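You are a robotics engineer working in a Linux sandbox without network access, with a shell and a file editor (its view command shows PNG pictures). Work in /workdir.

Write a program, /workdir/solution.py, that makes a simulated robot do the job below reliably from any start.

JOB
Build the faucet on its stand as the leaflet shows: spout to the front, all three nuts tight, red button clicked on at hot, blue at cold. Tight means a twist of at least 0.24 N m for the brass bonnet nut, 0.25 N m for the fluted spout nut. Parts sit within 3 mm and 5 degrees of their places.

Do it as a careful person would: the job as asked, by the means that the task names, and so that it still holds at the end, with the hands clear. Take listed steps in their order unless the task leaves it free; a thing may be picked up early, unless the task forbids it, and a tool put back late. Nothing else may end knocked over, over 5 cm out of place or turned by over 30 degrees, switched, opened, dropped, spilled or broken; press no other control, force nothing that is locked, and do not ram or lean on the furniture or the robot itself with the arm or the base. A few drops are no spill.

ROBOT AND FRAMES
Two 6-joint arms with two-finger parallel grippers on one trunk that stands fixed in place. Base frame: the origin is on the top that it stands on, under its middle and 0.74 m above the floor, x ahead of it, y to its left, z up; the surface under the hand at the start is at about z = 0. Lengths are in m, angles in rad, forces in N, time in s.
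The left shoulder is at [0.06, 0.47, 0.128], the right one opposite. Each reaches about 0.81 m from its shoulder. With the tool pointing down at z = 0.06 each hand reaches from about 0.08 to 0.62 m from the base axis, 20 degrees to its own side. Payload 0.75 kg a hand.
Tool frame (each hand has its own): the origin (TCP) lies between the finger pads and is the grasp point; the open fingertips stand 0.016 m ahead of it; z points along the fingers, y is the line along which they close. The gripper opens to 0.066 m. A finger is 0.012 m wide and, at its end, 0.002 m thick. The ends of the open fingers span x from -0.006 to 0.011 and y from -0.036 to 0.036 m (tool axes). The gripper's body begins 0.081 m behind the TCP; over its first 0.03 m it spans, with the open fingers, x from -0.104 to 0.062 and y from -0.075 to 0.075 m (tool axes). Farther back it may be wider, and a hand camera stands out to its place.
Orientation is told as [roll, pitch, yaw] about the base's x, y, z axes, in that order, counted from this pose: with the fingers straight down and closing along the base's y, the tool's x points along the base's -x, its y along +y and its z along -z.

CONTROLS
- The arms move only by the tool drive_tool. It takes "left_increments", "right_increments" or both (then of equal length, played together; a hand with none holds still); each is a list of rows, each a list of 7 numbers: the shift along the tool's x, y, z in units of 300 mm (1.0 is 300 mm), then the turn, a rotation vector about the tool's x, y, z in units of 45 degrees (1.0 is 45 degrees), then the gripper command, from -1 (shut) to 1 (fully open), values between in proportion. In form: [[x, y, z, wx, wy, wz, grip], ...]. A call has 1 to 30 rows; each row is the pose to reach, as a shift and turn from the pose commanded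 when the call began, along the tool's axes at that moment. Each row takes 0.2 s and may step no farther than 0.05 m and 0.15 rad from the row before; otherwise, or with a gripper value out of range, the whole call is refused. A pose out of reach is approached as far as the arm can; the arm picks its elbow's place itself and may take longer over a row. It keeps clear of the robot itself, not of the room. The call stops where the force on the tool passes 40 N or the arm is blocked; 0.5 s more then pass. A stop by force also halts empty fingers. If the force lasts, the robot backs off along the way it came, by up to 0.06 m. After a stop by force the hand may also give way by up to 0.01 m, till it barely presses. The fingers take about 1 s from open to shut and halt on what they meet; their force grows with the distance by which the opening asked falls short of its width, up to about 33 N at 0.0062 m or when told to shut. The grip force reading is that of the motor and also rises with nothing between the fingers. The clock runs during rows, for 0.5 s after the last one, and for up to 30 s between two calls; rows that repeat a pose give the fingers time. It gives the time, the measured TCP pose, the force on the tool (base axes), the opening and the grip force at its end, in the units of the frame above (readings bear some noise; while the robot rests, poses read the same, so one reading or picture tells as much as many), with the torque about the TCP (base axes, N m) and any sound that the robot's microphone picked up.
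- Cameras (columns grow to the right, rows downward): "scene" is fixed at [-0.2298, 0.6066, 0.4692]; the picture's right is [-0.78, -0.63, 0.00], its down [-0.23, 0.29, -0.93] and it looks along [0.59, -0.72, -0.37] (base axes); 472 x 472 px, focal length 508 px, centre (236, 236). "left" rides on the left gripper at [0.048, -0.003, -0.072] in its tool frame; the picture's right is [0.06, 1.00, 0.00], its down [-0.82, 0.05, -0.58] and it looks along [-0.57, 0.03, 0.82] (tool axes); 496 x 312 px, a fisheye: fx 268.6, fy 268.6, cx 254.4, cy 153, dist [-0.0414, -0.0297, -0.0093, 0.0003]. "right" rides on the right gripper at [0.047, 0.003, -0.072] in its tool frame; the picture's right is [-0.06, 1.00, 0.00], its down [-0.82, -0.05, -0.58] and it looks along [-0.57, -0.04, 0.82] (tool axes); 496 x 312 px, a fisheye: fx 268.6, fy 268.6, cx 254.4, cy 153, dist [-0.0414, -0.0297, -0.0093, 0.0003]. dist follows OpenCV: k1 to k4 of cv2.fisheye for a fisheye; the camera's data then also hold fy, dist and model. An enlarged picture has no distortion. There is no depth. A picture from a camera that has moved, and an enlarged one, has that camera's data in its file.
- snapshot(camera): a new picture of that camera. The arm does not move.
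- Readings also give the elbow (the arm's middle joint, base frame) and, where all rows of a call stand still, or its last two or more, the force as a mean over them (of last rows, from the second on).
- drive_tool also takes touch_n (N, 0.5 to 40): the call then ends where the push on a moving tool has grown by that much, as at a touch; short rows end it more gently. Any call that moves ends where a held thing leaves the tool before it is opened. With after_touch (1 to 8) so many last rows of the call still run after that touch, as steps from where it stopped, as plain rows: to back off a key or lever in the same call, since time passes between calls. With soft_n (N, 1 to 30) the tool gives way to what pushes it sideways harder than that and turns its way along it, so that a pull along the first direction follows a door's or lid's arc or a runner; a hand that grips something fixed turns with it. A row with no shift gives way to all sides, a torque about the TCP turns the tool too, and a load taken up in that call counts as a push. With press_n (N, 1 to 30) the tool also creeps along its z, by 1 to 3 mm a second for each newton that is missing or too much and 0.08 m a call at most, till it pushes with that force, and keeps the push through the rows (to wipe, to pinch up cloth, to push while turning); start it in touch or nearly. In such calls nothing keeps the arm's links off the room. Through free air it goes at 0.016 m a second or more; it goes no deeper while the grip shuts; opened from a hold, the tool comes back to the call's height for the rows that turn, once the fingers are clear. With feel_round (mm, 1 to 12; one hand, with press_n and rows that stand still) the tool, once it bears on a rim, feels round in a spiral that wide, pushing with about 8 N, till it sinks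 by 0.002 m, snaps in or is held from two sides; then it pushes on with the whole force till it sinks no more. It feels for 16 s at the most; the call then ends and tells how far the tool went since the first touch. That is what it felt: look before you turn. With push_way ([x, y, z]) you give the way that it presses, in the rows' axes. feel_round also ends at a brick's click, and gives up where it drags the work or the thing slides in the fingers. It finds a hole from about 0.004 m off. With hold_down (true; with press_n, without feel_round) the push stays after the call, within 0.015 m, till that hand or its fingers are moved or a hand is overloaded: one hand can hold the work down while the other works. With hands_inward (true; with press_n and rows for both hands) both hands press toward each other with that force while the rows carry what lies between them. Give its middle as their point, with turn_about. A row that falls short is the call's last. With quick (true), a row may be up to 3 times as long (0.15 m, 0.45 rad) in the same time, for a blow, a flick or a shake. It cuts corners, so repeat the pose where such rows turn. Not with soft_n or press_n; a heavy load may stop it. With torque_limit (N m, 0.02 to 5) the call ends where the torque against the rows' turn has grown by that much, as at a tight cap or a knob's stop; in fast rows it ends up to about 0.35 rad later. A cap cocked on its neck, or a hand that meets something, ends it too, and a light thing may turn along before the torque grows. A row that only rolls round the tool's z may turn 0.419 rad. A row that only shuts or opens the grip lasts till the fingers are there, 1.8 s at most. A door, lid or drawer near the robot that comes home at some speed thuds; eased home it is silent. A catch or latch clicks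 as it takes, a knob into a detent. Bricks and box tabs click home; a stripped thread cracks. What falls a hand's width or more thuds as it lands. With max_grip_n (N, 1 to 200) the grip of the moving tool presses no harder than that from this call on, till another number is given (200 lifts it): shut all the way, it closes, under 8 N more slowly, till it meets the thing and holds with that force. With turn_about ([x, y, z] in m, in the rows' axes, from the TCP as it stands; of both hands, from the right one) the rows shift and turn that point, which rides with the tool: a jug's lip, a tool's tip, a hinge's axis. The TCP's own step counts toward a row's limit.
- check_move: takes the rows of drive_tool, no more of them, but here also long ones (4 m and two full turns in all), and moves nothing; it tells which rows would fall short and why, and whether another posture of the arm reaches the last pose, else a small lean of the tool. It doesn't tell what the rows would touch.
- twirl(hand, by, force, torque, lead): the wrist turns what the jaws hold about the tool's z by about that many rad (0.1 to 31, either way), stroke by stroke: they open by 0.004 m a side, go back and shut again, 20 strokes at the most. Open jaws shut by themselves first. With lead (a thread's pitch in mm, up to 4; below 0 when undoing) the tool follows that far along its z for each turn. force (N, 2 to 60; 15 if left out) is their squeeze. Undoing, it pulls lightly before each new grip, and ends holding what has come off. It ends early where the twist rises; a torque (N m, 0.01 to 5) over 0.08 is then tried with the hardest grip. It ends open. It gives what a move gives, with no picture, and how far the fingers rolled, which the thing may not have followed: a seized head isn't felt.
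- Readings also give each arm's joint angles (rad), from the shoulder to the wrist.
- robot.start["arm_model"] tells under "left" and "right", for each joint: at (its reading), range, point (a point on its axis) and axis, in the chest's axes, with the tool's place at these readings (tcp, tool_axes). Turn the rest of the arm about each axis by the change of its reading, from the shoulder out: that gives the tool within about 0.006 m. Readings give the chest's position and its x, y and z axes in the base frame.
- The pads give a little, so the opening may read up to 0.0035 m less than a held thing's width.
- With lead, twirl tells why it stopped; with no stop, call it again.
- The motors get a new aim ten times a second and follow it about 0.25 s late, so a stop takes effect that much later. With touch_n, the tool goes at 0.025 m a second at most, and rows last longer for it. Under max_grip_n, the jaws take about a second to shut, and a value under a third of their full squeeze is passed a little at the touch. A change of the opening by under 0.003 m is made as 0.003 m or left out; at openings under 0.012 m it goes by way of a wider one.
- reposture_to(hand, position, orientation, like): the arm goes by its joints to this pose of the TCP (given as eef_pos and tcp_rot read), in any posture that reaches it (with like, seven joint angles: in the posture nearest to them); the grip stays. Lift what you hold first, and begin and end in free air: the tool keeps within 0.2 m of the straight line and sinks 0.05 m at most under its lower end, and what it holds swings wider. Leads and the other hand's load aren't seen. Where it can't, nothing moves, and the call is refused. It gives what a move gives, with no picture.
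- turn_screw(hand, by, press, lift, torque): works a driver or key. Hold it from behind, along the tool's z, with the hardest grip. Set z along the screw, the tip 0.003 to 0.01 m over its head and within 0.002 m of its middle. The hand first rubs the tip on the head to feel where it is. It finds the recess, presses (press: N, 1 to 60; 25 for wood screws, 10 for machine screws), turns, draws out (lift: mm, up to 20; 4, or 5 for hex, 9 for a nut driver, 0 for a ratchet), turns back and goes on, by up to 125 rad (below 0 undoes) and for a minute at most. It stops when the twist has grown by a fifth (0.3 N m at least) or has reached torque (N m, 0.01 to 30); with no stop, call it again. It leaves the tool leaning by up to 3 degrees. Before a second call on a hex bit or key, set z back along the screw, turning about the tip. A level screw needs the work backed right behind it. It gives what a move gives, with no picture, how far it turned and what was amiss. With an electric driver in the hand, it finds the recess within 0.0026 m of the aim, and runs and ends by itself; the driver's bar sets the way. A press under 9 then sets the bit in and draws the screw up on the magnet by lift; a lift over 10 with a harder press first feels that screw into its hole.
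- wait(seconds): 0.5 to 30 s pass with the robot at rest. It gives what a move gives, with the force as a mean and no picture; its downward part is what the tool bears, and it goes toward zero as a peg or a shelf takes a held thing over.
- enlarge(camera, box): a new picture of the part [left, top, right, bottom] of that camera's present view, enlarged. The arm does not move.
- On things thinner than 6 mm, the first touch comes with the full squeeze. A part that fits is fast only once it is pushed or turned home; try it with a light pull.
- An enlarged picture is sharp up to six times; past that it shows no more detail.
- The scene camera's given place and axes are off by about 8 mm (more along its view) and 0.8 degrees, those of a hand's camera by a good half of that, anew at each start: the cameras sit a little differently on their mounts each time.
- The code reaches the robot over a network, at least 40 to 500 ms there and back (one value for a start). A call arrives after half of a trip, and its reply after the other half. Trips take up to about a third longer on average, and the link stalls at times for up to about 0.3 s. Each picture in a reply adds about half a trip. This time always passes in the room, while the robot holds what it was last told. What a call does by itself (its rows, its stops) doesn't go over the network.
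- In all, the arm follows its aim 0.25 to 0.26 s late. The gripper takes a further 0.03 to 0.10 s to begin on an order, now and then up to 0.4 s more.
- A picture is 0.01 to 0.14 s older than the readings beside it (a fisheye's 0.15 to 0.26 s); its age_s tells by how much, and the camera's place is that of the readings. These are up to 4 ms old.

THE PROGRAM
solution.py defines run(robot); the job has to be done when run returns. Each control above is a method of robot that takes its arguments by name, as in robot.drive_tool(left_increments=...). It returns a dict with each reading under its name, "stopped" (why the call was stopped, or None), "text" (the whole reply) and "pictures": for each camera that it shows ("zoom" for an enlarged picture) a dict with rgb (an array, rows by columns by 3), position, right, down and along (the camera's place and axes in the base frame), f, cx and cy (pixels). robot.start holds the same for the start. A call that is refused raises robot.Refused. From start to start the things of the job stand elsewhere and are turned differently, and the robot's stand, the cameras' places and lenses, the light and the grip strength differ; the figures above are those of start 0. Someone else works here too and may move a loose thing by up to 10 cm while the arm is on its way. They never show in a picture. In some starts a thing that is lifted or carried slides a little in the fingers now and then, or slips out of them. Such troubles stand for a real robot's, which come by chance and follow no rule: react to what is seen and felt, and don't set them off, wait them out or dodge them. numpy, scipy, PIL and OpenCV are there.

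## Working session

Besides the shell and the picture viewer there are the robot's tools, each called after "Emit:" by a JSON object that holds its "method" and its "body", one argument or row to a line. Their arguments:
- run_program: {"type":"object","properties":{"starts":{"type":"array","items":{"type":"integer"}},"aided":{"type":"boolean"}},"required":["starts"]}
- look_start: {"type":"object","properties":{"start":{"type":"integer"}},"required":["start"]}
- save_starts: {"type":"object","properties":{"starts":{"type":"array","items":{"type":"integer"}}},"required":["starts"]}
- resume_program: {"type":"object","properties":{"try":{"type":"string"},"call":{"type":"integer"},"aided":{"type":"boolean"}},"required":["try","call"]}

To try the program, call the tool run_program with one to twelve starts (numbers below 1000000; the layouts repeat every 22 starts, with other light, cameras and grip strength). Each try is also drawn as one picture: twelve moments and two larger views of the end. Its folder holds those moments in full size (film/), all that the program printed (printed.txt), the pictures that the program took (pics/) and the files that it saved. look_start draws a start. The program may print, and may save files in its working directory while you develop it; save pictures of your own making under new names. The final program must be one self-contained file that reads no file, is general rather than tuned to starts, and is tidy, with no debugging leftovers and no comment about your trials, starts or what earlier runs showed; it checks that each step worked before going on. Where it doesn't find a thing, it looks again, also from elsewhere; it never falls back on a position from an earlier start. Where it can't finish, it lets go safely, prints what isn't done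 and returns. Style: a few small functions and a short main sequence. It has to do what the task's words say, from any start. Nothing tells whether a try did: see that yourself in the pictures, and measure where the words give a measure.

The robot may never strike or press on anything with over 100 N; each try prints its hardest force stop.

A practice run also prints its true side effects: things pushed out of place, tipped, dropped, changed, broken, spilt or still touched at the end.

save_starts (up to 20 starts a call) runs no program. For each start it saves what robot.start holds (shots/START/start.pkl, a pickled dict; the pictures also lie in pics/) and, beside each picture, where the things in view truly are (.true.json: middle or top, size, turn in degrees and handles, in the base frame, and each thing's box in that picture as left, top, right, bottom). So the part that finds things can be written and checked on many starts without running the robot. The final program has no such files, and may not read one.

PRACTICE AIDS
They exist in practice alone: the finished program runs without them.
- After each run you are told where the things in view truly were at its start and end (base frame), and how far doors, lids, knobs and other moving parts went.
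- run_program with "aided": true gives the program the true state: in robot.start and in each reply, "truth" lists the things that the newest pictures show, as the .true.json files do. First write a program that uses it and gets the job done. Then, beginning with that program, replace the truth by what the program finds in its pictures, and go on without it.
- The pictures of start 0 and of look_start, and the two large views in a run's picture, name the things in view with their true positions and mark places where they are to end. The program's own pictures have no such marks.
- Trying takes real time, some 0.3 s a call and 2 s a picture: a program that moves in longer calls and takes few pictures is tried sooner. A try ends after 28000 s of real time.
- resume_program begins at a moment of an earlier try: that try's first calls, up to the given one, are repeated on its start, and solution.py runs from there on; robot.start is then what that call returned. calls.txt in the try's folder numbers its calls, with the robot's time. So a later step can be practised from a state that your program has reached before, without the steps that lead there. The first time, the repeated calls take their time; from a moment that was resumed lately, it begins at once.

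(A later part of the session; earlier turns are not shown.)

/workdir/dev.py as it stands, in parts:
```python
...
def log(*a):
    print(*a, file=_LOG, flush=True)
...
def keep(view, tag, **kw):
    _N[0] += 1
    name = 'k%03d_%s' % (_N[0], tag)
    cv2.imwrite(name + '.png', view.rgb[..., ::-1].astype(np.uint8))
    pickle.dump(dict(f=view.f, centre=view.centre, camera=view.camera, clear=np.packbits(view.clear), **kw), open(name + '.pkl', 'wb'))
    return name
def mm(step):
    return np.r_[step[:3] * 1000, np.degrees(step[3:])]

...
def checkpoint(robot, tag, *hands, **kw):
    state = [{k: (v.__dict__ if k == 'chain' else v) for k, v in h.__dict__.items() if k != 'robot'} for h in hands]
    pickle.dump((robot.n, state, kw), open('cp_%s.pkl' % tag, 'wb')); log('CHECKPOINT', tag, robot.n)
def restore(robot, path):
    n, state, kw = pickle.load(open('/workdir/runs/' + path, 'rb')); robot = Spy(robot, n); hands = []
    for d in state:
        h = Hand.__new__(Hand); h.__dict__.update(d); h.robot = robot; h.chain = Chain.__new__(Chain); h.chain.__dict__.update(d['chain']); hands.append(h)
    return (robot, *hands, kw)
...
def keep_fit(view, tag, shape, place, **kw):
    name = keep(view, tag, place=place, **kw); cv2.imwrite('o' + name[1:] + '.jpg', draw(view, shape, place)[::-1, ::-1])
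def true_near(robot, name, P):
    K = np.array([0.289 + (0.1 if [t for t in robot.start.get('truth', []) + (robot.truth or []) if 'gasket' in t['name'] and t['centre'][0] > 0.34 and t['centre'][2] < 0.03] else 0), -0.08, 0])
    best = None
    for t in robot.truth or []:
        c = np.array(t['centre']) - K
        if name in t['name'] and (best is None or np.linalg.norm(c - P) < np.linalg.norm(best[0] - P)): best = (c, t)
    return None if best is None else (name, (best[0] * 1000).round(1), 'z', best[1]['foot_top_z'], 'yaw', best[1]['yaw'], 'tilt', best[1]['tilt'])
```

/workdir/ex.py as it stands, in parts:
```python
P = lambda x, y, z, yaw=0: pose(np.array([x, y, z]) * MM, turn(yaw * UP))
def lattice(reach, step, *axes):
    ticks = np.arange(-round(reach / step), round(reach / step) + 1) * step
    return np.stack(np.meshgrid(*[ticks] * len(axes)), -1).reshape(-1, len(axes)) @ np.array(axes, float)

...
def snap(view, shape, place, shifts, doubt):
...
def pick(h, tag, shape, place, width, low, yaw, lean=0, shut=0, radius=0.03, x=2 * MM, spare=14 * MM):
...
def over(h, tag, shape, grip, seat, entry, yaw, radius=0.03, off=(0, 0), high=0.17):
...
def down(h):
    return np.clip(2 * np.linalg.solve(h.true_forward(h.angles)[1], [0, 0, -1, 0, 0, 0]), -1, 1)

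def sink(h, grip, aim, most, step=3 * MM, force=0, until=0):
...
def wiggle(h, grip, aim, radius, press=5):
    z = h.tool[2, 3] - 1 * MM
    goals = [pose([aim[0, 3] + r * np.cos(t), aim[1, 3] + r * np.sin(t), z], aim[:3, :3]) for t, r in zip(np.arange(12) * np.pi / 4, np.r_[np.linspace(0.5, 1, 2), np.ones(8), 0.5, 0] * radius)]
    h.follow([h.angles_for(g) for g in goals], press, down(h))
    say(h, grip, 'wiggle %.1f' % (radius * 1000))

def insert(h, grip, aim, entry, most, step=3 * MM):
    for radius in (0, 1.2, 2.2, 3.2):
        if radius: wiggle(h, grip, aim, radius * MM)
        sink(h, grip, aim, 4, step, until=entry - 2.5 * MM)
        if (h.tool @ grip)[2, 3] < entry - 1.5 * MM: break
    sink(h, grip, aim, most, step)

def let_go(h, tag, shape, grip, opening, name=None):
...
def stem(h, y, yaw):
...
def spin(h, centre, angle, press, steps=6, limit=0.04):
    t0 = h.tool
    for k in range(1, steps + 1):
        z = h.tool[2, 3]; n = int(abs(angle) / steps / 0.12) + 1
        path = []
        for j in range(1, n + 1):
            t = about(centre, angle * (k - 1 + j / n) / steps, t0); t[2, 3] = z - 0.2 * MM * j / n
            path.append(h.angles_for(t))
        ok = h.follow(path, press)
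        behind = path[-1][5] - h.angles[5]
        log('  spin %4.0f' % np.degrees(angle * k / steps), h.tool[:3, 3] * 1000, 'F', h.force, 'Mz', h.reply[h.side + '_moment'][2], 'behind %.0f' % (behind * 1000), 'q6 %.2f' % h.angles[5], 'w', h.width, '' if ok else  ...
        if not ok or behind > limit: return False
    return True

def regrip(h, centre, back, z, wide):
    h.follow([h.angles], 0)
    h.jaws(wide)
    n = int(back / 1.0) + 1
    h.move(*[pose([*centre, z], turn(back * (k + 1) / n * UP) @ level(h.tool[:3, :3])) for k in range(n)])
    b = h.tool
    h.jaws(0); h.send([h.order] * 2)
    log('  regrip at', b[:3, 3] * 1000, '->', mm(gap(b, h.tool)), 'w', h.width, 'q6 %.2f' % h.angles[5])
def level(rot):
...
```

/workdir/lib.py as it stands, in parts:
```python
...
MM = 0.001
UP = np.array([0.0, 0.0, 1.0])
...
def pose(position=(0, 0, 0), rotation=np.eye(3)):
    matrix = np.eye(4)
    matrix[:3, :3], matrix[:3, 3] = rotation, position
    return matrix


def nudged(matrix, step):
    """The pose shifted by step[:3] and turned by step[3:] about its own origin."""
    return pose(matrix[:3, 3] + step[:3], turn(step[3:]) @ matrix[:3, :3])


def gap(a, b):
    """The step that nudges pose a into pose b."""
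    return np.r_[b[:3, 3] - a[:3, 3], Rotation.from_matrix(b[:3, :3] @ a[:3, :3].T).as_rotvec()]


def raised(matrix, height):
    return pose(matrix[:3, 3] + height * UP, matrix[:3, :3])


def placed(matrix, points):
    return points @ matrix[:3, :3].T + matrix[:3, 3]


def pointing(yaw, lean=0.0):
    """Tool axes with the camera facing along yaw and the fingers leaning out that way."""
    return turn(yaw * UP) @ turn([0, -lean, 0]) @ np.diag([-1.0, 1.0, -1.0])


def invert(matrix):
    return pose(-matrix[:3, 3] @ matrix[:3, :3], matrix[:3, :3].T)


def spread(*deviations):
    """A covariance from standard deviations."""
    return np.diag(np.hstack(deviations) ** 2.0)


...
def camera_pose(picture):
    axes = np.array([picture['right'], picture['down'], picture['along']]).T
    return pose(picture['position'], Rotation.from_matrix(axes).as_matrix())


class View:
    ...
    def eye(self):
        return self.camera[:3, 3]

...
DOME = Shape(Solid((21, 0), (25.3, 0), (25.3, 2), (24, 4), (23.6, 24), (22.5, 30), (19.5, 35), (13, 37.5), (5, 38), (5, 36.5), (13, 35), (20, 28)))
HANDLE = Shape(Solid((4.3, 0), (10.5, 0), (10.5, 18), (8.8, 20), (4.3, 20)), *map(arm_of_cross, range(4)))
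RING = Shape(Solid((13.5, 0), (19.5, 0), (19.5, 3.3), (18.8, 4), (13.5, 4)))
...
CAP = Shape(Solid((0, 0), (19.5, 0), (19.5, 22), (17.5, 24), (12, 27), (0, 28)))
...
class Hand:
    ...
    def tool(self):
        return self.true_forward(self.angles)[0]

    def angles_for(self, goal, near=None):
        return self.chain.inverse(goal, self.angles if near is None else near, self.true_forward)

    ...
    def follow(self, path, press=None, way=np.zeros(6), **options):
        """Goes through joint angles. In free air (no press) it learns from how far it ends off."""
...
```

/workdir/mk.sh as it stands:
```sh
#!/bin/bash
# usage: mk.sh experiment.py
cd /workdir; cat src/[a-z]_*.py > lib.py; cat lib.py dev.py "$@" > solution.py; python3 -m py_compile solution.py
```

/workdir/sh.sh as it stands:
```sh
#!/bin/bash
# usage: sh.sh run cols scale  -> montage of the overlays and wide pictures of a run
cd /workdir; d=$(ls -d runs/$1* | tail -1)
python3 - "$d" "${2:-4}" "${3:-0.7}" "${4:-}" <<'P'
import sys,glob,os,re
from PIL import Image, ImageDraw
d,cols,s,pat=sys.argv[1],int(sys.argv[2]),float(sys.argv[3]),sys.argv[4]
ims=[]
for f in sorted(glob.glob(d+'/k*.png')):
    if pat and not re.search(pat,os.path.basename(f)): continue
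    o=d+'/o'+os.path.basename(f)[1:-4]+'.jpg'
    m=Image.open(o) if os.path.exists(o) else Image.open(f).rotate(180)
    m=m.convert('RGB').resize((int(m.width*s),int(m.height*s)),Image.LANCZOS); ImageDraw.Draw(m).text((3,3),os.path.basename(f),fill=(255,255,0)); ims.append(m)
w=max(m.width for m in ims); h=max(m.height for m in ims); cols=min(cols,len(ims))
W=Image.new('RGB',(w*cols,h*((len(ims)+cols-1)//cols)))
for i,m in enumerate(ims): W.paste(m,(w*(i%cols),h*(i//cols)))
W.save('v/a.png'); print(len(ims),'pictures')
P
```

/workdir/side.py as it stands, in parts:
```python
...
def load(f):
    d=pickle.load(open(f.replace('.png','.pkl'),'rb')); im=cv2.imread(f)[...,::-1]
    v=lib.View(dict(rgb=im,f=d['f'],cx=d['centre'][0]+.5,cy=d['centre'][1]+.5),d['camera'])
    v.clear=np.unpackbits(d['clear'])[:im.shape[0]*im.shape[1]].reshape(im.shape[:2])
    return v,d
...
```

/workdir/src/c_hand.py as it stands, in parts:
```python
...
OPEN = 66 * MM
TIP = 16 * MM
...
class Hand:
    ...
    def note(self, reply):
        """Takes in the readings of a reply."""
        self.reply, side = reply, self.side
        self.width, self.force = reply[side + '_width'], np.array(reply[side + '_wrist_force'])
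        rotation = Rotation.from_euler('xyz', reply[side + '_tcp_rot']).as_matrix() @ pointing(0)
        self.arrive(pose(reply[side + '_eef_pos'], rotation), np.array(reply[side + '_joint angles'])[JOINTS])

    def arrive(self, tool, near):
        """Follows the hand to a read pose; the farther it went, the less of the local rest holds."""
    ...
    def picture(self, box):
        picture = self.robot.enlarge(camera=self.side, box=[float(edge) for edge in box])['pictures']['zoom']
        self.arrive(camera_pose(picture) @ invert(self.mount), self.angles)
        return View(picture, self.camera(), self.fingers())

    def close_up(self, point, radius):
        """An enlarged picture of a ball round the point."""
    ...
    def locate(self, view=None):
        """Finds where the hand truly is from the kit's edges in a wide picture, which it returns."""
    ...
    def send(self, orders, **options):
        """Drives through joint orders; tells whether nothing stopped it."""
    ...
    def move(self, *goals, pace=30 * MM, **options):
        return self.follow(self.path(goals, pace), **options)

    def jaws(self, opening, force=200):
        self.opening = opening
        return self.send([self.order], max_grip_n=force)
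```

```bash
cd /workdir; cat > an1.py <<'E'
import pickle,glob,numpy as np
from lib import *
np.set_printoptions(precision=2,suppress=True,linewidth=200)
for f in sorted(glob.glob('runs/035*/D.pkl'))+sorted(glob.glob('runs/036*/D.pkl')):
    D=pickle.load(open(f,'rb'))
    for s in ('right','left'):
        d=[x for x in D if x[0]==s]
        for k,name in ((1,'reply'),(2,'wait'),(4,'fk')):
            A=np.vstack([np.hstack([np.eye(3),x[k][:3,:3]]) for x in d]); b=np.hstack([x[3][:3,3]-x[k][:3,3] for x in d])
            sol=np.linalg.lstsq(A,b,rcond=None)[0]; r=(b-A@sol).reshape(-1,3)
            m0=invert(d[0][k])@d[0][3]
            rot=np.array([gap(x[k]@m0,x[3])[3:] for x in d])
            print(f[5:15],s,name,'d',sol[:3]*1e3,'m',sol[3:]*1e3,'res',r.std(0)*1e3,'rot',rot.std(0)*1e3)
        print('   settle',np.array([gap(x[1],x[2]) for x in d]).std(0)*1e3,'fk-eef',np.array([gap(x[2],x[4]) for x in d]).mean(0)*1e3,np.array([gap(x[2],x[4]) for x in d]).std(0)*1e3)
E
python3 an1.py
```

```text
035_start0 right reply d [-0.3  -0.9   0.51] m [ 47.64   2.9  -70.89] res [0.15 0.1  0.11] rot [1.04 1.44 0.81]
035_start0 right wait d [-0.46 -0.98 -0.05] m [ 47.52   2.95 -71.41] res [0.18 0.17 0.21] rot [0.68 1.61 1.87]
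035_start0 right fk d [-0.54 -0.91 -0.52] m [ 47.69   2.83 -71.77] res [0.2  0.19 0.35] rot [0.42 1.87 1.59]
   settle [0.26 0.13 0.23 1.   1.1  2.04] fk-eef [ 0.23  0.03  0.14 -0.17 -0.48 -0.03] [0.2  0.18 0.3  0.69 0.86 0.95]
035_start0 left reply d [-0.15 -0.72 -1.05] m [ 47.29  -2.84 -71.79] res [0.12 0.11 0.14] rot [0.7  0.77 0.6 ]
035_start0 left wait d [-0.17 -0.57 -1.08] m [ 47.39  -3.   -71.75] res [0.25 0.18 0.19] rot [0.66 0.88 0.6 ]
035_start0 left fk d [-0.35 -0.48 -0.86] m [ 47.62  -3.09 -71.49] res [0.26 0.24 0.29] rot [1.15 1.08 0.73]
   settle [0.21 0.17 0.13 0.53 0.59 0.  ] fk-eef [ 0.29 -0.04  0.07  0.08 -0.12  0.03] [0.17 0.26 0.29 0.98 0.89 0.67]
035_start2 right reply d [-0.36  1.25 -0.03] m [ 47.4    2.91 -71.36] res [0.17 0.14 0.13] rot [0.57 0.51 1.08]
035_start2 right wait d [-0.43  1.23 -1.39] m [ 47.34   3.01 -72.66] res [0.23 0.12 0.3 ] rot [0.7  1.11 0.86]
035_start2 right fk d [-0.16  1.34 -1.32] m [ 47.38   2.89 -72.71] res [0.23 0.2  0.38] rot [1.06 1.21 0.61]
   settle [0.4  0.19 0.28 0.82 1.07 1.02] fk-eef [-0.29 -0.06 -0.14 -0.48  0.37  0.08] [0.15 0.21 0.27 0.77 1.02 0.89]
035_start2 left reply d [-0.38  0.81 -0.51] m [ 47.67  -2.89 -71.11] res [0.26 0.22 0.26] rot [0.97 1.52 1.33]
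035_start2 left wait d [-0.59  0.86 -0.74] m [ 47.67  -2.87 -71.1 ] res [0.24 0.19 0.18] rot [1.2  0.85 0.78]
035_start2 left fk d [-0.57  1.11 -1.46] m [ 47.46  -2.84 -71.92] res [0.28 0.26 0.28] rot [0.9  0.51 0.91]
   settle [0.37 0.37 0.25 0.87 0.89 1.5 ] fk-eef [-0.02 -0.26 -0.1  -0.07 -0.32 -0.16] [0.18 0.3  0.33 1.18 0.63 0.76]
```

```bash
cd /workdir; python3 - <<'E'
s=open('src/c_hand.py').read()
s=s.replace("        self.arrive(camera_pose(picture) @ invert(self.mount), self.angles)\n","")
open('src/c_hand.py','w').write(s)
E
cat > e5.py <<'E'

def run(robot):
    start = robot.start
    robot, L, R, k = restore(robot, '032_start0/cp_flat.pkl')
    h = R; h.note(robot.wait(seconds=0.5))
    def see(tag, g):
        v = h.close_up(placed(h.tool @ g, 0.002 * UP), 0.03); v.camera = h.seat; keep_fit(v, tag, RING, g); log(tag, h.width, (h.tool @ g)[:3, 3] * 1000)
    rot = pointing(1.57); h.locate()
    v = h.close_up(np.array([0.11, -0.08, 0.014]), 0.035)
    p, share, score = snap(v, RING, P(110, -80, 12), lattice(8 * MM, 0.5 * MM, [1, 0, 0], [0, 1, 0]), spread(4 * MM, 4 * MM, 0.03 * MM, 0.002, 0.002, 0.002))
    goal = pose(p[:3, 3] + 2 * MM * UP - rot @ [0.0018, 0, TIP], rot)
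    h.opening = 13 * MM
    h.move(raised(goal, 0.012), pace=4 * MM); h.move(goal, pace=3 * MM); log('miss', mm(gap(h.tool, goal)))
    h.jaws(26 * MM); h.send([h.order] * 2); g = invert(h.tool) @ p; log('grip', g[:3, 3] * 1000, h.force); g[:2, 3] = 0.0018, 0
    h.move(raised(h.tool, 0.02), pace=5 * MM); see('up', g)
    aim = over(h, 'ring', RING, g, (-0.003, 0), 0.130, 1.57, high=0.18)
    see('over', g)
    checkpoint(robot, 'over', L, R, g=g, aim=aim)
    h.move(raised(aim, -0.011), pace=3 * MM); log(mm(gap(h.tool, raised(aim, -0.011))))
    sink(h, g, aim, 0, 2 * MM); see('on', g)
    for r in (1.2, 2.2):
        wiggle(h, g, aim, r * MM); sink(h, g, aim, 0, 2 * MM); see('on', g)
    h.jaws(15 * MM); h.send([h.order] * 2)
    see('off', g)
    h.move(raised(h.tool, 0.02), pace=5 * MM, press=0); h.opening = OPEN; h.move(raised(h.tool, 0.02))
    h.locate(); v = h.close_up(np.array([0, 0, 0.11]), 0.035); keep(v, 'after')
    log(true_near(robot, 'ring', np.array([0, 0, 0.11])), true_near(robot, 'swing', np.zeros(3)))
    checkpoint(robot, 'ring2', L, R)
E
./mk.sh ex.py e5.py
```

```text
(no output)
```

Emit:
{"method": "resume_program", "body": {
  "try": "032_start0",
  "call": 540,
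  "aided": true
}}

```text
start 0: the program ran to its end; ended at 776 s after 30 calls; force stops 0; side effects: none; picture: runs/036_start0/film.png
truly, at the start (base frame, m): chrome deck plate middle [0.409, -0.08, 0.019], turned -90.0 degrees; valve cartridge middle [0.246, 0.115, 0.047], turned -90.0 degrees; fiber gasket middle [0.246, 0.172, 0.022], turned -90.0 degrees; chrome dome middle [0.316, 0.128, 0.031], turned -90.0 degrees; cross handle middle [0.329, 0.218, 0.022], turned -90.0 degrees; spout seal ring middle [0.44, -0.325, 0.022], turned -90.0 degrees; valve cartridge middle [0.246, -0.275, 0.047], turned -90.0 degrees; fiber gasket middle [0.246, -0.332, 0.022], turned -90.0 degrees; chrome dome middle [0.316, -0.288, 0.031], turned -90.0 degrees; cross handle middle [0.329, -0.378, 0.022], turned -90.0 degrees; spout seal ring middle [0.44, -0.395, 0.022], turned -90.0 degrees; swing spout middle [0.439, 0.169, 0.045], turned -180.0 degrees; spray diverter middle [0.384, -0.33, 0.03], turned -90.0 degrees; brass bonnet nut middle [0.252, 0.246, 0.023], turned -22.0 degrees; red index button middle [0.382, 0.185, 0.019], turned -90.0 degrees; brass bonnet nut middle [0.252, -0.395, 0.023], turned -90.0 degrees
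truly, at the end (base frame, m): chrome deck plate middle [0.286, -0.079, 0.049], turned -90.0 degrees; valve cartridge middle [0.245, 0.115, 0.047], turned -90.0 degrees; fiber gasket middle [0.246, 0.172, 0.022], turned -90.0 degrees; chrome dome middle [0.315, 0.128, 0.031], turned -90.0 degrees; cross handle middle [0.329, 0.218, 0.022], turned -90.0 degrees; spout seal ring middle [0.288, -0.079, 0.058], turned -39.0 degrees; valve cartridge middle [0.286, -0.181, 0.087], turned -46.0 degrees; chrome dome middle [0.314, -0.288, 0.031], turned -90.0 degrees; cross handle middle [0.327, -0.378, 0.022], turned -90.0 degrees; spout seal ring middle [0.286, -0.08, 0.116], turned -20.0 degrees; swing spout middle [0.211, -0.079, 0.092], turned -90.0 degrees; spray diverter middle [0.288, -0.08, 0.11], turned -66.0 degrees; brass bonnet nut middle [0.252, 0.246, 0.023], turned -22.0 degrees; red index button middle [0.382, 0.185, 0.019], turned -90.0 degrees; brass bonnet nut middle [0.287, -0.181, 0.074], turned 8.0 degrees; blue index button middle [0.381, 0.12, 0.019], turned -90.0 degrees
```

```bash
cd /workdir; ./lg 036; ./sh.sh 036 4 0.6
```

```text
/workdir/runs/036_start0
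miss [-1.17 0.23 -0.47 -0.17 -0.03 0.11]
grip [1.92 1.33 18.25] [1.5 1.6 7.7]
up 0.0207 [111.12 -82.72 32.22]
 over [-0.28 -0.56 1.99 0.28 -0.23 0.08]
over 0.0207 [-2.8 0.47 131.02]
CHECKPOINT over 553
[0.26 -0.74 -1.13 -0.02 0.05 -0.15]
 F 0 part [-3.12 -0.58 119.53] tilt [-0.06 0.09] F [0.9 2. 4.3] w 0.0207 
 F 0 part [-2.98 -0.45 119.4 ] tilt [-0.17 -0.03] F [2.3 4.6 15.7] w 0.0207 
on 0.0207 [-2.98 -0.45 119.4 ]
 wiggle 1.2 part [-3.07 -0.35 119.44] tilt [0.06 0.04] F [3. 7.1 3.4] w 0.0207 
 F 0 part [-3.03 -0.4 119.29] tilt [-0.05 -0.14] F [1.2 1.5 13.1] w 0.0207 
on 0.0207 [-3.03 -0.4 119.29]
 wiggle 2.2 part [-3.01 -0.08 119.33] tilt [-0.07 0.1 ] F [5.4 12.2 7.3] w 0.0207 
 F 0 part [-2.87 -0.11 119.18] tilt [-0.17 -0.14] F [-2.8 -6.9 5.6] w 0.0207 
on 0.0207 [-2.87 -0.11 119.18]
off 0.0133 [-0.14 -1.07 117.29]
('ring', array([-3., 0., 116.]), 'z', [0.103, 0.129], 'yaw', -20.0, 'tilt', 25) ('swing', array([-78., 1., 92.]), 'z', [0.05, 0.135], 'yaw', -90.0, 'tilt', 4)
CHECKPOINT ring2 570
7 pictures
```

View /workdir/v/a.png

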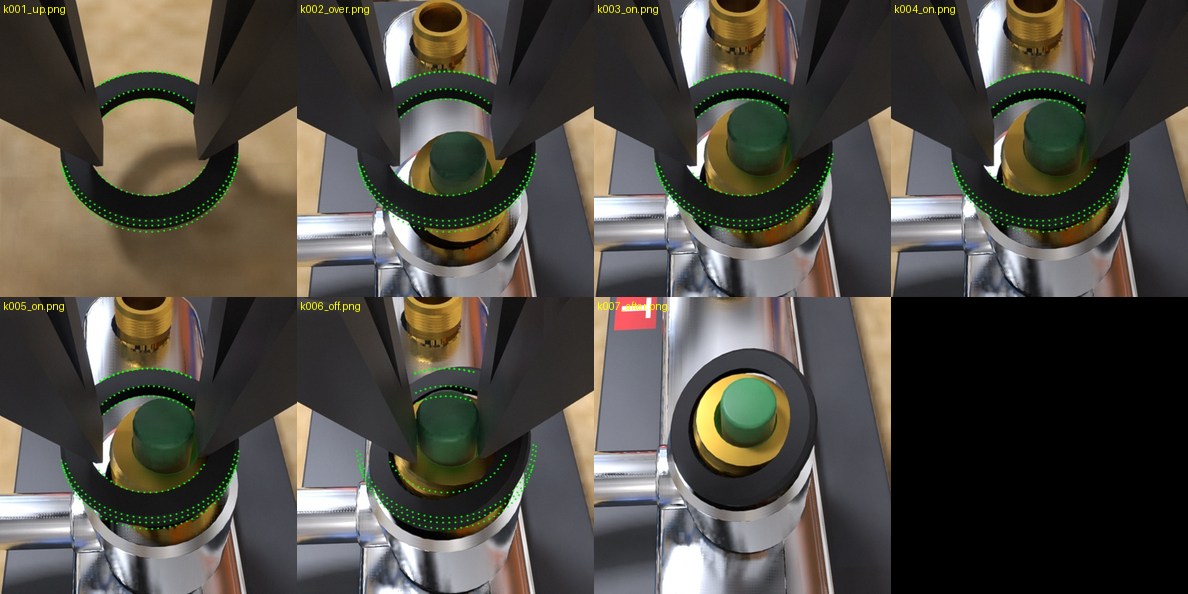

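```bash
cd /workdir; cat > e5.py <<'E'

def run(robot):
    robot, L, R, k = restore(robot, '036_start0/cp_over.pkl')
    h = R; g, aim = k['g'], k['aim']
    def see(tag, g):
        v = h.close_up(placed(h.tool @ g, 0.002 * UP), 0.03); v.camera = h.seat; keep_fit(v, tag, RING, g); log(tag, h.width, (h.tool @ g)[:3, 3] * 1000)
    for x, y in ((-2, 0), (-1.2, 0), (0, 0), (1.2, 0), (2, 0), (0, -2), (0, -1), (0, 1), (0, 2), (0, 0)):
        a = nudged(aim, np.r_[(x + 3) * MM, y * MM, 0, 0, 0, 0])
        h.move(raised(a, -0.008), pace=4 * MM, press=0); h.move(raised(a, -0.012), pace=2 * MM)
        b = (h.tool @ g)[:3, 3] * 1000
        h.follow([h.angles_for(raised(a, -0.014)), h.angles_for(raised(a, -0.017))], 0, down(h))
        log(x, y, b, (h.tool @ g)[:3, 3] * 1000, h.force)
    see('on', g)
    h.jaws(16 * MM); h.send([h.order] * 2)
    see('off', g)
    h.move(raised(h.tool, 0.02), pace=5 * MM, press=0); h.opening = OPEN; h.move(raised(h.tool, 0.02))
    h.locate(); v = h.close_up(np.array([0, 0, 0.11]), 0.035); keep(v, 'after')
    log(true_near(robot, 'ring', np.array([0, 0, 0.11])), true_near(robot, 'swing', np.zeros(3)))
    checkpoint(robot, 'ring2', L, R)
E
./mk.sh ex.py e5.py
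```

```text
(no output)
```

Emit:
{"method": "resume_program", "body": {
  "try": "036_start0",
  "call": 553,
  "aided": true
}}

```text
start 0: the program ran to its end; ended at 807 s after 38 calls; force stops 0; side effects: none; picture: runs/037_start0/film.png
truly, at the start (base frame, m): chrome deck plate middle [0.409, -0.08, 0.019], turned -90.0 degrees; valve cartridge middle [0.246, 0.115, 0.047], turned -90.0 degrees; fiber gasket middle [0.246, 0.172, 0.022], turned -90.0 degrees; chrome dome middle [0.316, 0.128, 0.031], turned -90.0 degrees; cross handle middle [0.329, 0.218, 0.022], turned -90.0 degrees; spout seal ring middle [0.44, -0.325, 0.022], turned -90.0 degrees; valve cartridge middle [0.246, -0.275, 0.047], turned -90.0 degrees; fiber gasket middle [0.246, -0.332, 0.022], turned -90.0 degrees; chrome dome middle [0.316, -0.288, 0.031], turned -90.0 degrees; cross handle middle [0.329, -0.378, 0.022], turned -90.0 degrees; spout seal ring middle [0.44, -0.395, 0.022], turned -90.0 degrees; swing spout middle [0.439, 0.169, 0.045], turned -180.0 degrees; spray diverter middle [0.384, -0.33, 0.03], turned -90.0 degrees; brass bonnet nut middle [0.252, 0.246, 0.023], turned -22.0 degrees; red index button middle [0.382, 0.185, 0.019], turned -90.0 degrees; brass bonnet nut middle [0.252, -0.395, 0.023], turned -90.0 degrees
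truly, at the end (base frame, m): chrome deck plate middle [0.286, -0.079, 0.049], turned -90.0 degrees; valve cartridge middle [0.245, 0.115, 0.047], turned -90.0 degrees; fiber gasket middle [0.246, 0.172, 0.022], turned -90.0 degrees; chrome dome middle [0.315, 0.128, 0.031], turned -90.0 degrees; cross handle middle [0.329, 0.218, 0.022], turned -90.0 degrees; spout seal ring middle [0.288, -0.079, 0.058], turned -39.0 degrees; valve cartridge middle [0.287, -0.181, 0.087], turned -46.0 degrees; chrome dome middle [0.314, -0.288, 0.031], turned -90.0 degrees; cross handle middle [0.327, -0.378, 0.022], turned -90.0 degrees; spout seal ring middle [0.286, -0.08, 0.116], turned -21.0 degrees; swing spout middle [0.211, -0.079, 0.092], turned -90.0 degrees; spray diverter middle [0.287, -0.08, 0.11], turned -62.0 degrees; brass bonnet nut middle [0.252, 0.246, 0.023], turned -22.0 degrees; red index button middle [0.382, 0.185, 0.019], turned -90.0 degrees; brass bonnet nut middle [0.287, -0.181, 0.074], turned 8.0 degrees; blue index button middle [0.381, 0.12, 0.019], turned -90.0 degrees
```

```bash
cd /workdir; ./lg 037; ./sh.sh 037 4 0.6
```

```text
/workdir/runs/037_start0
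-2 0 [-1.72 -0.4 119.99] [-1.77 -0.41 119.53] [-1.5 -2.4 9.2]
-1.2 0 [-1.11 -0.29 121.38] [-1.41 -0.24 119.52] [0.7 2.2 14.1]
0 0 [0.15 0.03 120.57] [-0.36 0.13 119.51] [-0.3 2.3 12.2]
1.2 0 [1.8 0.62 122.06] [1.57 0.47 119.39] [4.6 5.6 16.3]
2 0 [2.02 -0.16 121.38] [1.91 -0.1 119.55] [1.3 2.4 13. ]
0 -2 [-0.1 -2.18 119.68] [-0.02 -1.8 119.36] [0.1 1.2 13.3]
0 -1 [0.11 -1.08 120.4 ] [0.05 -1.25 119.15] [-1.2 1.2 11.7]
0 1 [-0.25 1.47 123.17] [0.43 0.93 119.2 ] [2.4 5.8 16.5]
0 2 [0.16 1.7 120.21] [0.09 2.22 119.34] [2.1 4. 14.2]
0 0 [-0.48 -0.32 120.42] [-0.24 -0.01 119.26] [2.4 6.4 15.8]
on 0.0207 [-0.24 -0.01 119.26]
off 0.0166 [-1.01 0.21 117.32]
('ring', array([-3., 0., 116.]), 'z', [0.103, 0.129], 'yaw', -21.0, 'tilt', 25) ('swing', array([-78., 1., 92.]), 'z', [0.05, 0.135], 'yaw', -90.0, 'tilt', 4)
CHECKPOINT ring2 591
3 pictures
```

View /workdir/v/a.png

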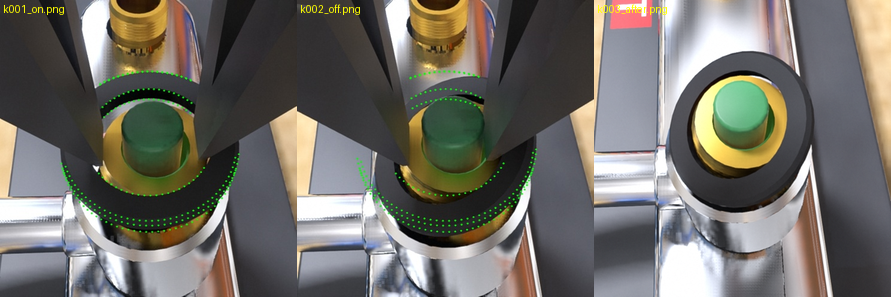

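```bash
cd /workdir; cat > e5.py <<'E'

def run(robot):
    robot, L, R, k = restore(robot, '036_start0/cp_over.pkl')
    h = R; g, aim = k['g'], k['aim']
    def see(tag, g):
        v = h.close_up(placed(h.tool @ g, 0.002 * UP), 0.022); keep_fit(v, tag, RING, h.tool @ g); log(tag, h.width, (h.tool @ g)[:3, 3] * 1000)
    a = nudged(aim, np.r_[3 * MM, 0, 0, 0, 0, 0])
    h.move(raised(a, -0.008), pace=4 * MM, press=0); h.move(raised(a, -0.012), pace=2 * MM)
    h.follow([h.angles_for(raised(a, -0.014)), h.angles_for(raised(a, -0.016))], 0, down(h)); see('on', g)
    z0 = (h.tool @ g)[2, 3]
    for j in range(24):
        r, t = (1 + j // 8 * 0.7) * MM, j * np.pi / 4
        h.follow([h.angles_for(pose([a[0, 3] + r * np.cos(t), a[1, 3] + r * np.sin(t), h.tool[2, 3] - 1 * MM], a[:3, :3]))], 3, down(h))
        log('%.1f %.1f' % (r * np.cos(t) * 1000, r * np.sin(t) * 1000), (h.tool @ g)[:3, 3] * 1000, h.force)
        if (h.tool @ g)[2, 3] < z0 - 1.2 * MM: break
    sink(h, g, h.tool, 0, 2 * MM)
    see('on', g)
    checkpoint(robot, 'on', L, R, g=g, aim=aim)
    h.jaws(16 * MM); h.send([h.order] * 2)
    see('off', g)
    h.move(raised(h.tool, 0.02), pace=5 * MM, press=0); h.opening = OPEN; h.move(raised(h.tool, 0.02))
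    h.locate(); v = h.close_up(np.array([0, 0, 0.11]), 0.035); keep(v, 'after')
    log(true_near(robot, 'ring', np.array([0, 0, 0.11])), true_near(robot, 'swing', np.zeros(3)))
    checkpoint(robot, 'ring2', L, R)
E
./mk.sh ex.py e5.py
```

```text
(no output)
```

Emit:
{"method": "resume_program", "body": {
  "try": "036_start0",
  "call": 553,
  "aided": true
}}

```text
start 0: the program ran to its end; ended at 798 s after 37 calls; force stops 0; side effects: none; picture: runs/038_start0/film.png
truly, at the start (base frame, m): chrome deck plate middle [0.409, -0.08, 0.019], turned -90.0 degrees; valve cartridge middle [0.246, 0.115, 0.047], turned -90.0 degrees; fiber gasket middle [0.246, 0.172, 0.022], turned -90.0 degrees; chrome dome middle [0.316, 0.128, 0.031], turned -90.0 degrees; cross handle middle [0.329, 0.218, 0.022], turned -90.0 degrees; spout seal ring middle [0.44, -0.325, 0.022], turned -90.0 degrees; valve cartridge middle [0.246, -0.275, 0.047], turned -90.0 degrees; fiber gasket middle [0.246, -0.332, 0.022], turned -90.0 degrees; chrome dome middle [0.316, -0.288, 0.031], turned -90.0 degrees; cross handle middle [0.329, -0.378, 0.022], turned -90.0 degrees; spout seal ring middle [0.44, -0.395, 0.022], turned -90.0 degrees; swing spout middle [0.439, 0.169, 0.045], turned -180.0 degrees; spray diverter middle [0.384, -0.33, 0.03], turned -90.0 degrees; brass bonnet nut middle [0.252, 0.246, 0.023], turned -22.0 degrees; red index button middle [0.382, 0.185, 0.019], turned -90.0 degrees; brass bonnet nut middle [0.252, -0.395, 0.023], turned -90.0 degrees
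truly, at the end (base frame, m): chrome deck plate middle [0.286, -0.079, 0.049], turned -90.0 degrees; valve cartridge middle [0.245, 0.115, 0.047], turned -90.0 degrees; fiber gasket middle [0.246, 0.172, 0.022], turned -90.0 degrees; chrome dome middle [0.315, 0.128, 0.031], turned -90.0 degrees; cross handle middle [0.329, 0.218, 0.022], turned -90.0 degrees; spout seal ring middle [0.288, -0.079, 0.058], turned -40.0 degrees; valve cartridge middle [0.286, -0.181, 0.087], turned -46.0 degrees; chrome dome middle [0.314, -0.288, 0.031], turned -90.0 degrees; cross handle middle [0.327, -0.378, 0.022], turned -90.0 degrees; spout seal ring middle [0.288, -0.079, 0.105], turned -21.0 degrees; swing spout middle [0.211, -0.079, 0.092], turned -90.0 degrees; spray diverter middle [0.287, -0.08, 0.11], turned -61.0 degrees; brass bonnet nut middle [0.252, 0.246, 0.023], turned -22.0 degrees; red index button middle [0.382, 0.185, 0.019], turned -90.0 degrees; brass bonnet nut middle [0.287, -0.181, 0.074], turned 8.0 degrees; blue index button middle [0.381, 0.12, 0.019], turned -90.0 degrees
```

```bash
cd /workdir; ./lg 038; ./sh.sh 038 4 0.7
```

```text
/workdir/runs/038_start0
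on 0.0207 [0.08 0.24 117.59]
1.0 0.0 [0.11 0.2 117.54] [-7.9 -11. 2.4]
0.7 0.7 [0.52 0.46 117.55] [-6.6 -13.5 3.2]
0.0 1.0 [0.42 0.56 117.45] [4.2 4.7 16.9]
-0.7 0.7 [0.14 0.51 117.67] [7.7 12.1 6.3]
-1.0 0.0 [0.14 0.43 117.56] [6.3 7.7 15.8]
-0.7 -0.7 [-0.29 -0.24 117.6 ] [-1.7 -1.8 5.5]
-0.0 -1.0 [-0.23 -0.26 117.49] [0.7 2.5 13.8]
0.7 -0.7 [-0.17 -0.33 117.53] [-7.4 -11. 2.5]
1.7 -0.0 [0.65 0.54 117.35] [-7.2 -10.6 2.8]
1.2 1.2 [0.74 0.68 117.34] [0.1 1.1 13.3]
0.0 1.7 [0.83 0.67 117.24] [1.4 -0.1 13.3]
-1.2 1.2 [0.12 0.59 117.59] [8.1 12.4 4.9]
-1.7 0.0 [-0.13 0.13 117.55] [9.5 12.3 3.3]
-1.2 -1.2 [-0.2 -0.16 117.7 ] [7.3 13. 0.5]
-0.0 -1.7 [-0.07 -0.49 117.53] [-5.4 -9.5 1.7]
1.2 -1.2 [0.1 -0.38 117.59] [-6.7 -10.2 2.9]
2.4 -0.0 [0.96 0.24 117.5 ] [-6.2 -10.5 2.8]
1.7 1.7 [1.48 0.51 117.36] [-7.5 -16. 3.2]
0.0 2.4 [1.04 0.89 117.6 ] [6.1 10.2 3. ]
-1.7 1.7 [0.34 1.02 117.58] [9.4 12.4 5.3]
-2.4 0.0 [-0.31 0.35 117.54] [9.8 12.7 2.8]
-1.7 -1.7 [-0.26 -0.38 117.59] [8.3 14.9 3.9]
-0.0 -2.4 [-0.17 -0.65 117.48] [0.1 2.5 8.3]
1.7 -1.7 [0.07 -0.8 117.36] [-8. -10.8 1.7]
 F 0 part [0.04 -0.7 117.37] tilt [0.15 -0.13] F [0.5 3.1 13.1] w 0.0207 
on 0.0207 [0.04 -0.7 117.37]
CHECKPOINT on 583
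off 0.0173 [0.8 0.14 117.5 ]
('ring', array([-1., 1., 105.]), 'z', [0.102, 0.109], 'yaw', -21.0, 'tilt', 4) ('swing', array([-78., 1., 92.]), 'z', [0.05, 0.135], 'yaw', -90.0, 'tilt', 4)
CHECKPOINT ring2 590
4 pictures
```

View /workdir/v/a.png

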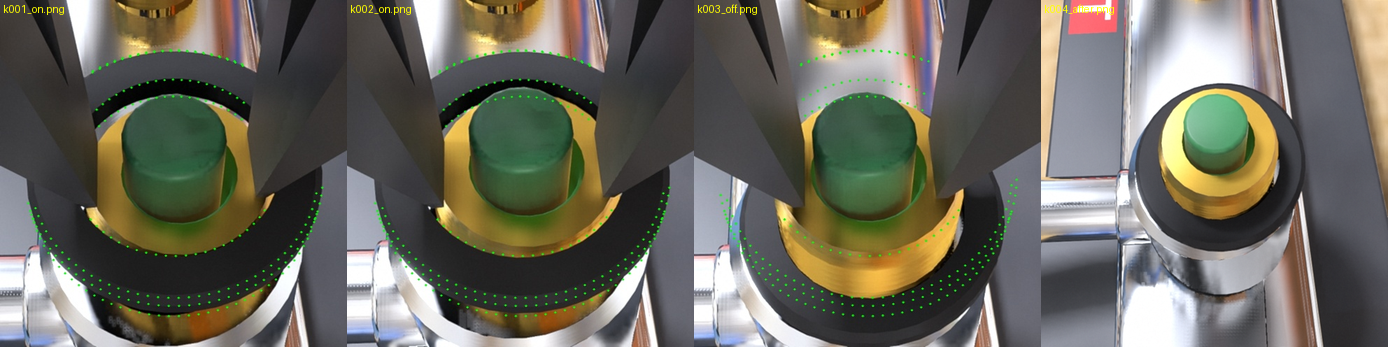

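```bash
cd /workdir; python3 - <<'E'
s=open('ex.py').read()
s=s.replace("        log('  spin %4.0f'","        if behind > 0.014 or k == steps or not ok: log('  spin %4.0f'")
s=s.replace("    log('  regrip at'","    if 0: log('  regrip at'")
open('ex.py','w').write(s)
E
cat > e5.py <<'E'

def run(robot):
    robot, L, R, k = restore(robot, '038_start0/cp_ring2.pkl')
    h = R
    g = pick(h, 'cap', CAP, P(109, -180, 12), 38 * MM, 8 * MM, 0.8, x=0)
    aim = over(h, 'cap', CAP, g, (0.0004, 0.0002), 0.128, 1.57, high=0.18)
    checkpoint(robot, 'cap_over', L, R, g=g, aim=aim)
    insert(h, g, aim, 0.119, 4)
    checkpoint(robot, 'cap_on', L, R, g=g, aim=aim)
    def swing():
        h.close_up(np.array([-0.05, 0, 0.09]), 0.1); log('   ', true_near(robot, 'swing', np.zeros(3)), true_near(robot, 'fluted', np.zeros(3)))
    for j in range(16):
        back = h.angles[5] + 1.5 if j else 0
        if j: regrip(h, (0.0004, 0.0002), back, h.tool[2, 3], 50 * MM)
        if j > 5: checkpoint(robot, 'cap_s%d' % j, L, R, g=g)
        if not spin(h, (h.tool @ g)[:2, 3] if j == 0 else (0.0004, 0.0002), -(2.7 - h.angles[5]), 3, 4 if j < 6 else 10, 0.045): break
        if j > 5: swing()
    checkpoint(robot, 'cap_t', L, R, g=g)
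    let_go(h, 'cap', CAP, g, 50 * MM, 'fluted'); swing()
    checkpoint(robot, 'cap', L, R)
E
./mk.sh ex.py e5.py
```

```text
(no output)
```

Emit:
{"method": "resume_program", "body": {
  "try": "038_start0",
  "call": 590,
  "aided": true
}}

```text
start 0: the program ran to its end; ended at 989 s after 90 calls; force stops 0; side effects: none; picture: runs/039_start0/film.png
truly, at the start (base frame, m): chrome deck plate middle [0.409, -0.08, 0.019], turned -90.0 degrees; valve cartridge middle [0.246, 0.115, 0.047], turned -90.0 degrees; fiber gasket middle [0.246, 0.172, 0.022], turned -90.0 degrees; chrome dome middle [0.316, 0.128, 0.031], turned -90.0 degrees; cross handle middle [0.329, 0.218, 0.022], turned -90.0 degrees; spout seal ring middle [0.44, -0.325, 0.022], turned -90.0 degrees; valve cartridge middle [0.246, -0.275, 0.047], turned -90.0 degrees; fiber gasket middle [0.246, -0.332, 0.022], turned -90.0 degrees; chrome dome middle [0.316, -0.288, 0.031], turned -90.0 degrees; cross handle middle [0.329, -0.378, 0.022], turned -90.0 degrees; spout seal ring middle [0.44, -0.395, 0.022], turned -90.0 degrees; swing spout middle [0.439, 0.169, 0.045], turned -180.0 degrees; spray diverter middle [0.384, -0.33, 0.03], turned -90.0 degrees; brass bonnet nut middle [0.252, 0.246, 0.023], turned -22.0 degrees; red index button middle [0.382, 0.185, 0.019], turned -90.0 degrees; brass bonnet nut middle [0.252, -0.395, 0.023], turned -90.0 degrees
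truly, at the end (base frame, m): chrome deck plate middle [0.286, -0.079, 0.049], turned -90.0 degrees; valve cartridge middle [0.245, 0.115, 0.047], turned -90.0 degrees; fiber gasket middle [0.246, 0.172, 0.022], turned -90.0 degrees; chrome dome middle [0.315, 0.128, 0.031], turned -90.0 degrees; cross handle middle [0.329, 0.218, 0.022], turned -90.0 degrees; spout seal ring middle [0.288, -0.081, 0.058], turned -44.0 degrees; valve cartridge middle [0.286, -0.181, 0.087], turned -46.0 degrees; chrome dome middle [0.314, -0.288, 0.031], turned -90.0 degrees; cross handle middle [0.327, -0.378, 0.022], turned -90.0 degrees; spout seal ring middle [0.288, -0.081, 0.104], turned -50.0 degrees; swing spout middle [0.212, -0.074, 0.096], turned -96.0 degrees; brass bonnet nut middle [0.252, 0.246, 0.023], turned -22.0 degrees; red index button middle [0.382, 0.185, 0.019], turned -90.0 degrees; brass bonnet nut middle [0.287, -0.182, 0.074], turned 8.0 degrees; blue index button middle [0.381, 0.12, 0.019], turned -90.0 degrees; fluted spout nut middle [0.287, -0.08, 0.12], turned -56.0 degrees
```

```bash
cd /workdir; ./lg 039; ./sh.sh 039 4 0.7
```

```text
/workdir/runs/039_start0
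cap at [109.7 -181.05 12. ] share 0.29 score 0.29
 grasp miss [0.46 0.9 -0.02 -0.11 0.32 0.14]
 shut: width 0.037 grip 33.3 moved [-0.6 -0.4 -0.87 -0.18 0.15 0. ]
 grip [-1.65 0.22 23.15]
 held [-5.1 -0.16 4.32 -0.2 -0.99 -0. ] share 0.41 score 0.18 width 0.037
 over [0.92 -0.89 -0.15 0.08 0.08 -0.13]
CHECKPOINT cap_over 603
 F 0 part [0.16 0.41 127.84] tilt [-0.2 0.19] F [1.4 1.6 3.2] w 0.037 
 F 0 part [0.38 0.51 124.13] tilt [-0.21 0.19] F [1.1 1.5 3.5] w 0.037 
 F 0 part [0.04 -0.21 119.03] tilt [-0.1 0.26] F [1.3 3. 3.1] w 0.037 
 F 0 part [-0.09 -0.4 115.21] tilt [-0.22 0.2 ] F [-0.3 1.5 3.6] w 0.037 
 F 0 part [0.81 -0.49 112.41] tilt [-0.22 0.2 ] F [0.8 3.9 11.2] w 0.037 
 F 0 part [0.83 -0.44 112.29] tilt [-0.27 0.08] F [2.9 5.6 16.4] w 0.037 
 F 4 part [0.93 -0.4 112.28] tilt [-0.27 -0.03] F [-0.1 0.9 17.4] w 0.037 
CHECKPOINT cap_on 610
 spin -186 [-1.4 3.28 134.28] F [3.1 10.6 -1. ] Mz 0.08 behind 2 q6 2.68 w 0.037 
 spin -240 [-1.45 2.07 133.07] F [8. 15.8 2.2] Mz 0.04 behind 1 q6 2.68 w 0.037 
 spin -240 [-1.36 1.91 131.94] F [10.1 15.6 3. ] Mz 0.04 behind 1 q6 2.68 w 0.037 
 spin -240 [-1.16 1.32 130.06] F [9.9 14.3 3.2] Mz 0.05 behind 1 q6 2.68 w 0.0373 
 spin -240 [-1.55 1.77 128.23] F [5.9 12.4 -1.1] Mz 0.05 behind 9 q6 2.68 w 0.037 
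 spin -240 [-1.57 1.49 126.87] F [7.7 13.5 1.2] Mz 0.01 behind 9 q6 2.67 w 0.037 
CHECKPOINT cap_s6 670
 spin -48 [1.27 -0.65 126.64] F [-7.4 -10.3 3.9] Mz 0.2 behind 14 q6 -0.66 w 0.037 
 spin -72 [0.8 -1.48 126.43] F [-7.4 -11.1 3.9] Mz 0.84 behind 52 q6 -0.28 w 0.0375 
CHECKPOINT cap_t 673
cap set [0.97 -0.86 104.54] share 0.54 None
 ('swing', array([-77., 6., 96.]), 'z', [0.06, 0.132], 'yaw', -96.0, 'tilt', 0) None
CHECKPOINT cap 680
3 pictures
```

View /workdir/v/a.png

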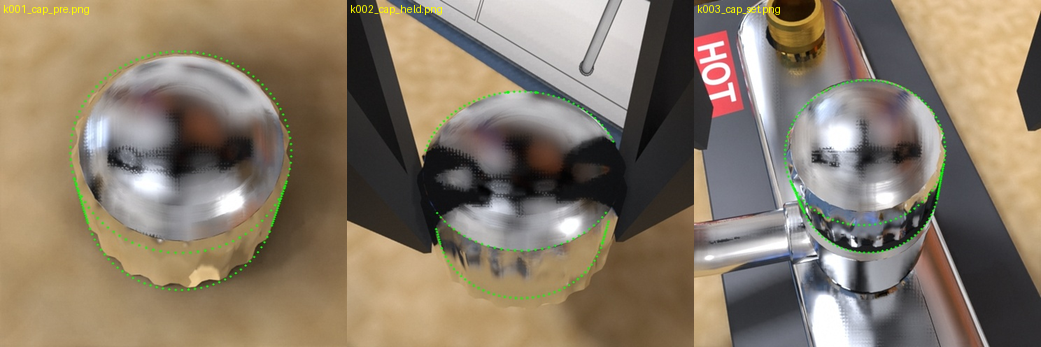

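```bash
cd /workdir; cat > e5.py <<'E'

def run(robot):
    robot, L, R, k = restore(robot, '039_start0/cp_cap.pkl')
    h = R
    tip = stem(h, -0.1016, 0.8)
    g = pick(h, 'dome', DOME, P(25.5, -208, 12), 50 * MM, 10 * MM, 0.0, x=1 * MM, radius=0.04)
    aim = over(h, 'dome', DOME, g, tip, 0.124, 0.0, high=0.18)
    insert(h, g, aim, 0.0855, 12)
    let_go(h, 'dome', DOME, g, 62 * MM)
    checkpoint(robot, 'dome', L, R)
    tip = stem(h, -0.1016, 0.8)
    g = pick(h, 'handle', HANDLE, P(38.5, -298, 12), 22 * MM, 5 * MM, np.pi / 4, x=2 * MM, radius=0.04, spare=8 * MM)
    aim = over(h, 'handle', HANDLE, g, tip, 0.122, np.pi / 4, high=0.18)
    checkpoint(robot, 'handle_over', L, R, g=g, aim=aim)
    insert(h, g, aim, 0.122, 32)
    checkpoint(robot, 'handle_on', L, R, g=g, aim=aim)
    let_go(h, 'handle', HANDLE, g, 30 * MM)
    checkpoint(robot, 'handle', L, R)
E
./mk.sh ex.py e5.py
```

```text
(no output)
```

Emit:
{"method": "resume_program", "body": {
  "try": "039_start0",
  "call": 680,
  "aided": true
}}

```text
start 0: the program ran to its end; ended at 1081 s after 77 calls; force stops 1, the hardest at 42 N; side effects: none; picture: runs/040_start0/film.png
truly, at the start (base frame, m): chrome deck plate middle [0.409, -0.08, 0.019], turned -90.0 degrees; valve cartridge middle [0.246, 0.115, 0.047], turned -90.0 degrees; fiber gasket middle [0.246, 0.172, 0.022], turned -90.0 degrees; chrome dome middle [0.316, 0.128, 0.031], turned -90.0 degrees; cross handle middle [0.329, 0.218, 0.022], turned -90.0 degrees; spout seal ring middle [0.44, -0.325, 0.022], turned -90.0 degrees; valve cartridge middle [0.246, -0.275, 0.047], turned -90.0 degrees; fiber gasket middle [0.246, -0.332, 0.022], turned -90.0 degrees; chrome dome middle [0.316, -0.288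, 0.031], turned -90.0 degrees; cross handle middle [0.329, -0.378, 0.022], turned -90.0 degrees; spout seal ring middle [0.44, -0.395, 0.022], turned -90.0 degrees; swing spout middle [0.439, 0.169, 0.045], turned -180.0 degrees; spray diverter middle [0.384, -0.33, 0.03], turned -90.0 degrees; brass bonnet nut middle [0.252, 0.246, 0.023], turned -22.0 degrees; red index button middle [0.382, 0.185, 0.019], turned -90.0 degrees; brass bonnet nut middle [0.252, -0.395, 0.023], turned -90.0 degrees
truly, at the end (base frame, m): chrome deck plate middle [0.287, -0.079, 0.049], turned -90.0 degrees; valve cartridge middle [0.246, 0.115, 0.047], turned -90.0 degrees; fiber gasket middle [0.246, 0.172, 0.022], turned -90.0 degrees; chrome dome middle [0.316, 0.128, 0.031], turned -90.0 degrees; cross handle middle [0.329, 0.218, 0.022], turned -90.0 degrees; spout seal ring middle [0.288, -0.081, 0.058], turned -44.0 degrees; valve cartridge middle [0.287, -0.181, 0.087], turned -46.0 degrees; chrome dome middle [0.288, -0.181, 0.075], turned -90.0 degrees; cross handle middle [0.287, -0.181, 0.104], turned -90.0 degrees; spout seal ring middle [0.288, -0.08, 0.104], turned -50.0 degrees; swing spout middle [0.212, -0.073, 0.096], turned -96.0 degrees; brass bonnet nut middle [0.252, 0.246, 0.023], turned -22.0 degrees; red index button middle [0.382, 0.185, 0.019], turned -90.0 degrees; blue index button middle [0.382, 0.12, 0.019], turned -90.0 degrees; fluted spout nut middle [0.288, -0.08, 0.12], turned -56.0 degrees; faucet stand middle [0.288, -0.08, 0.066], turned -90.0 degrees
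```

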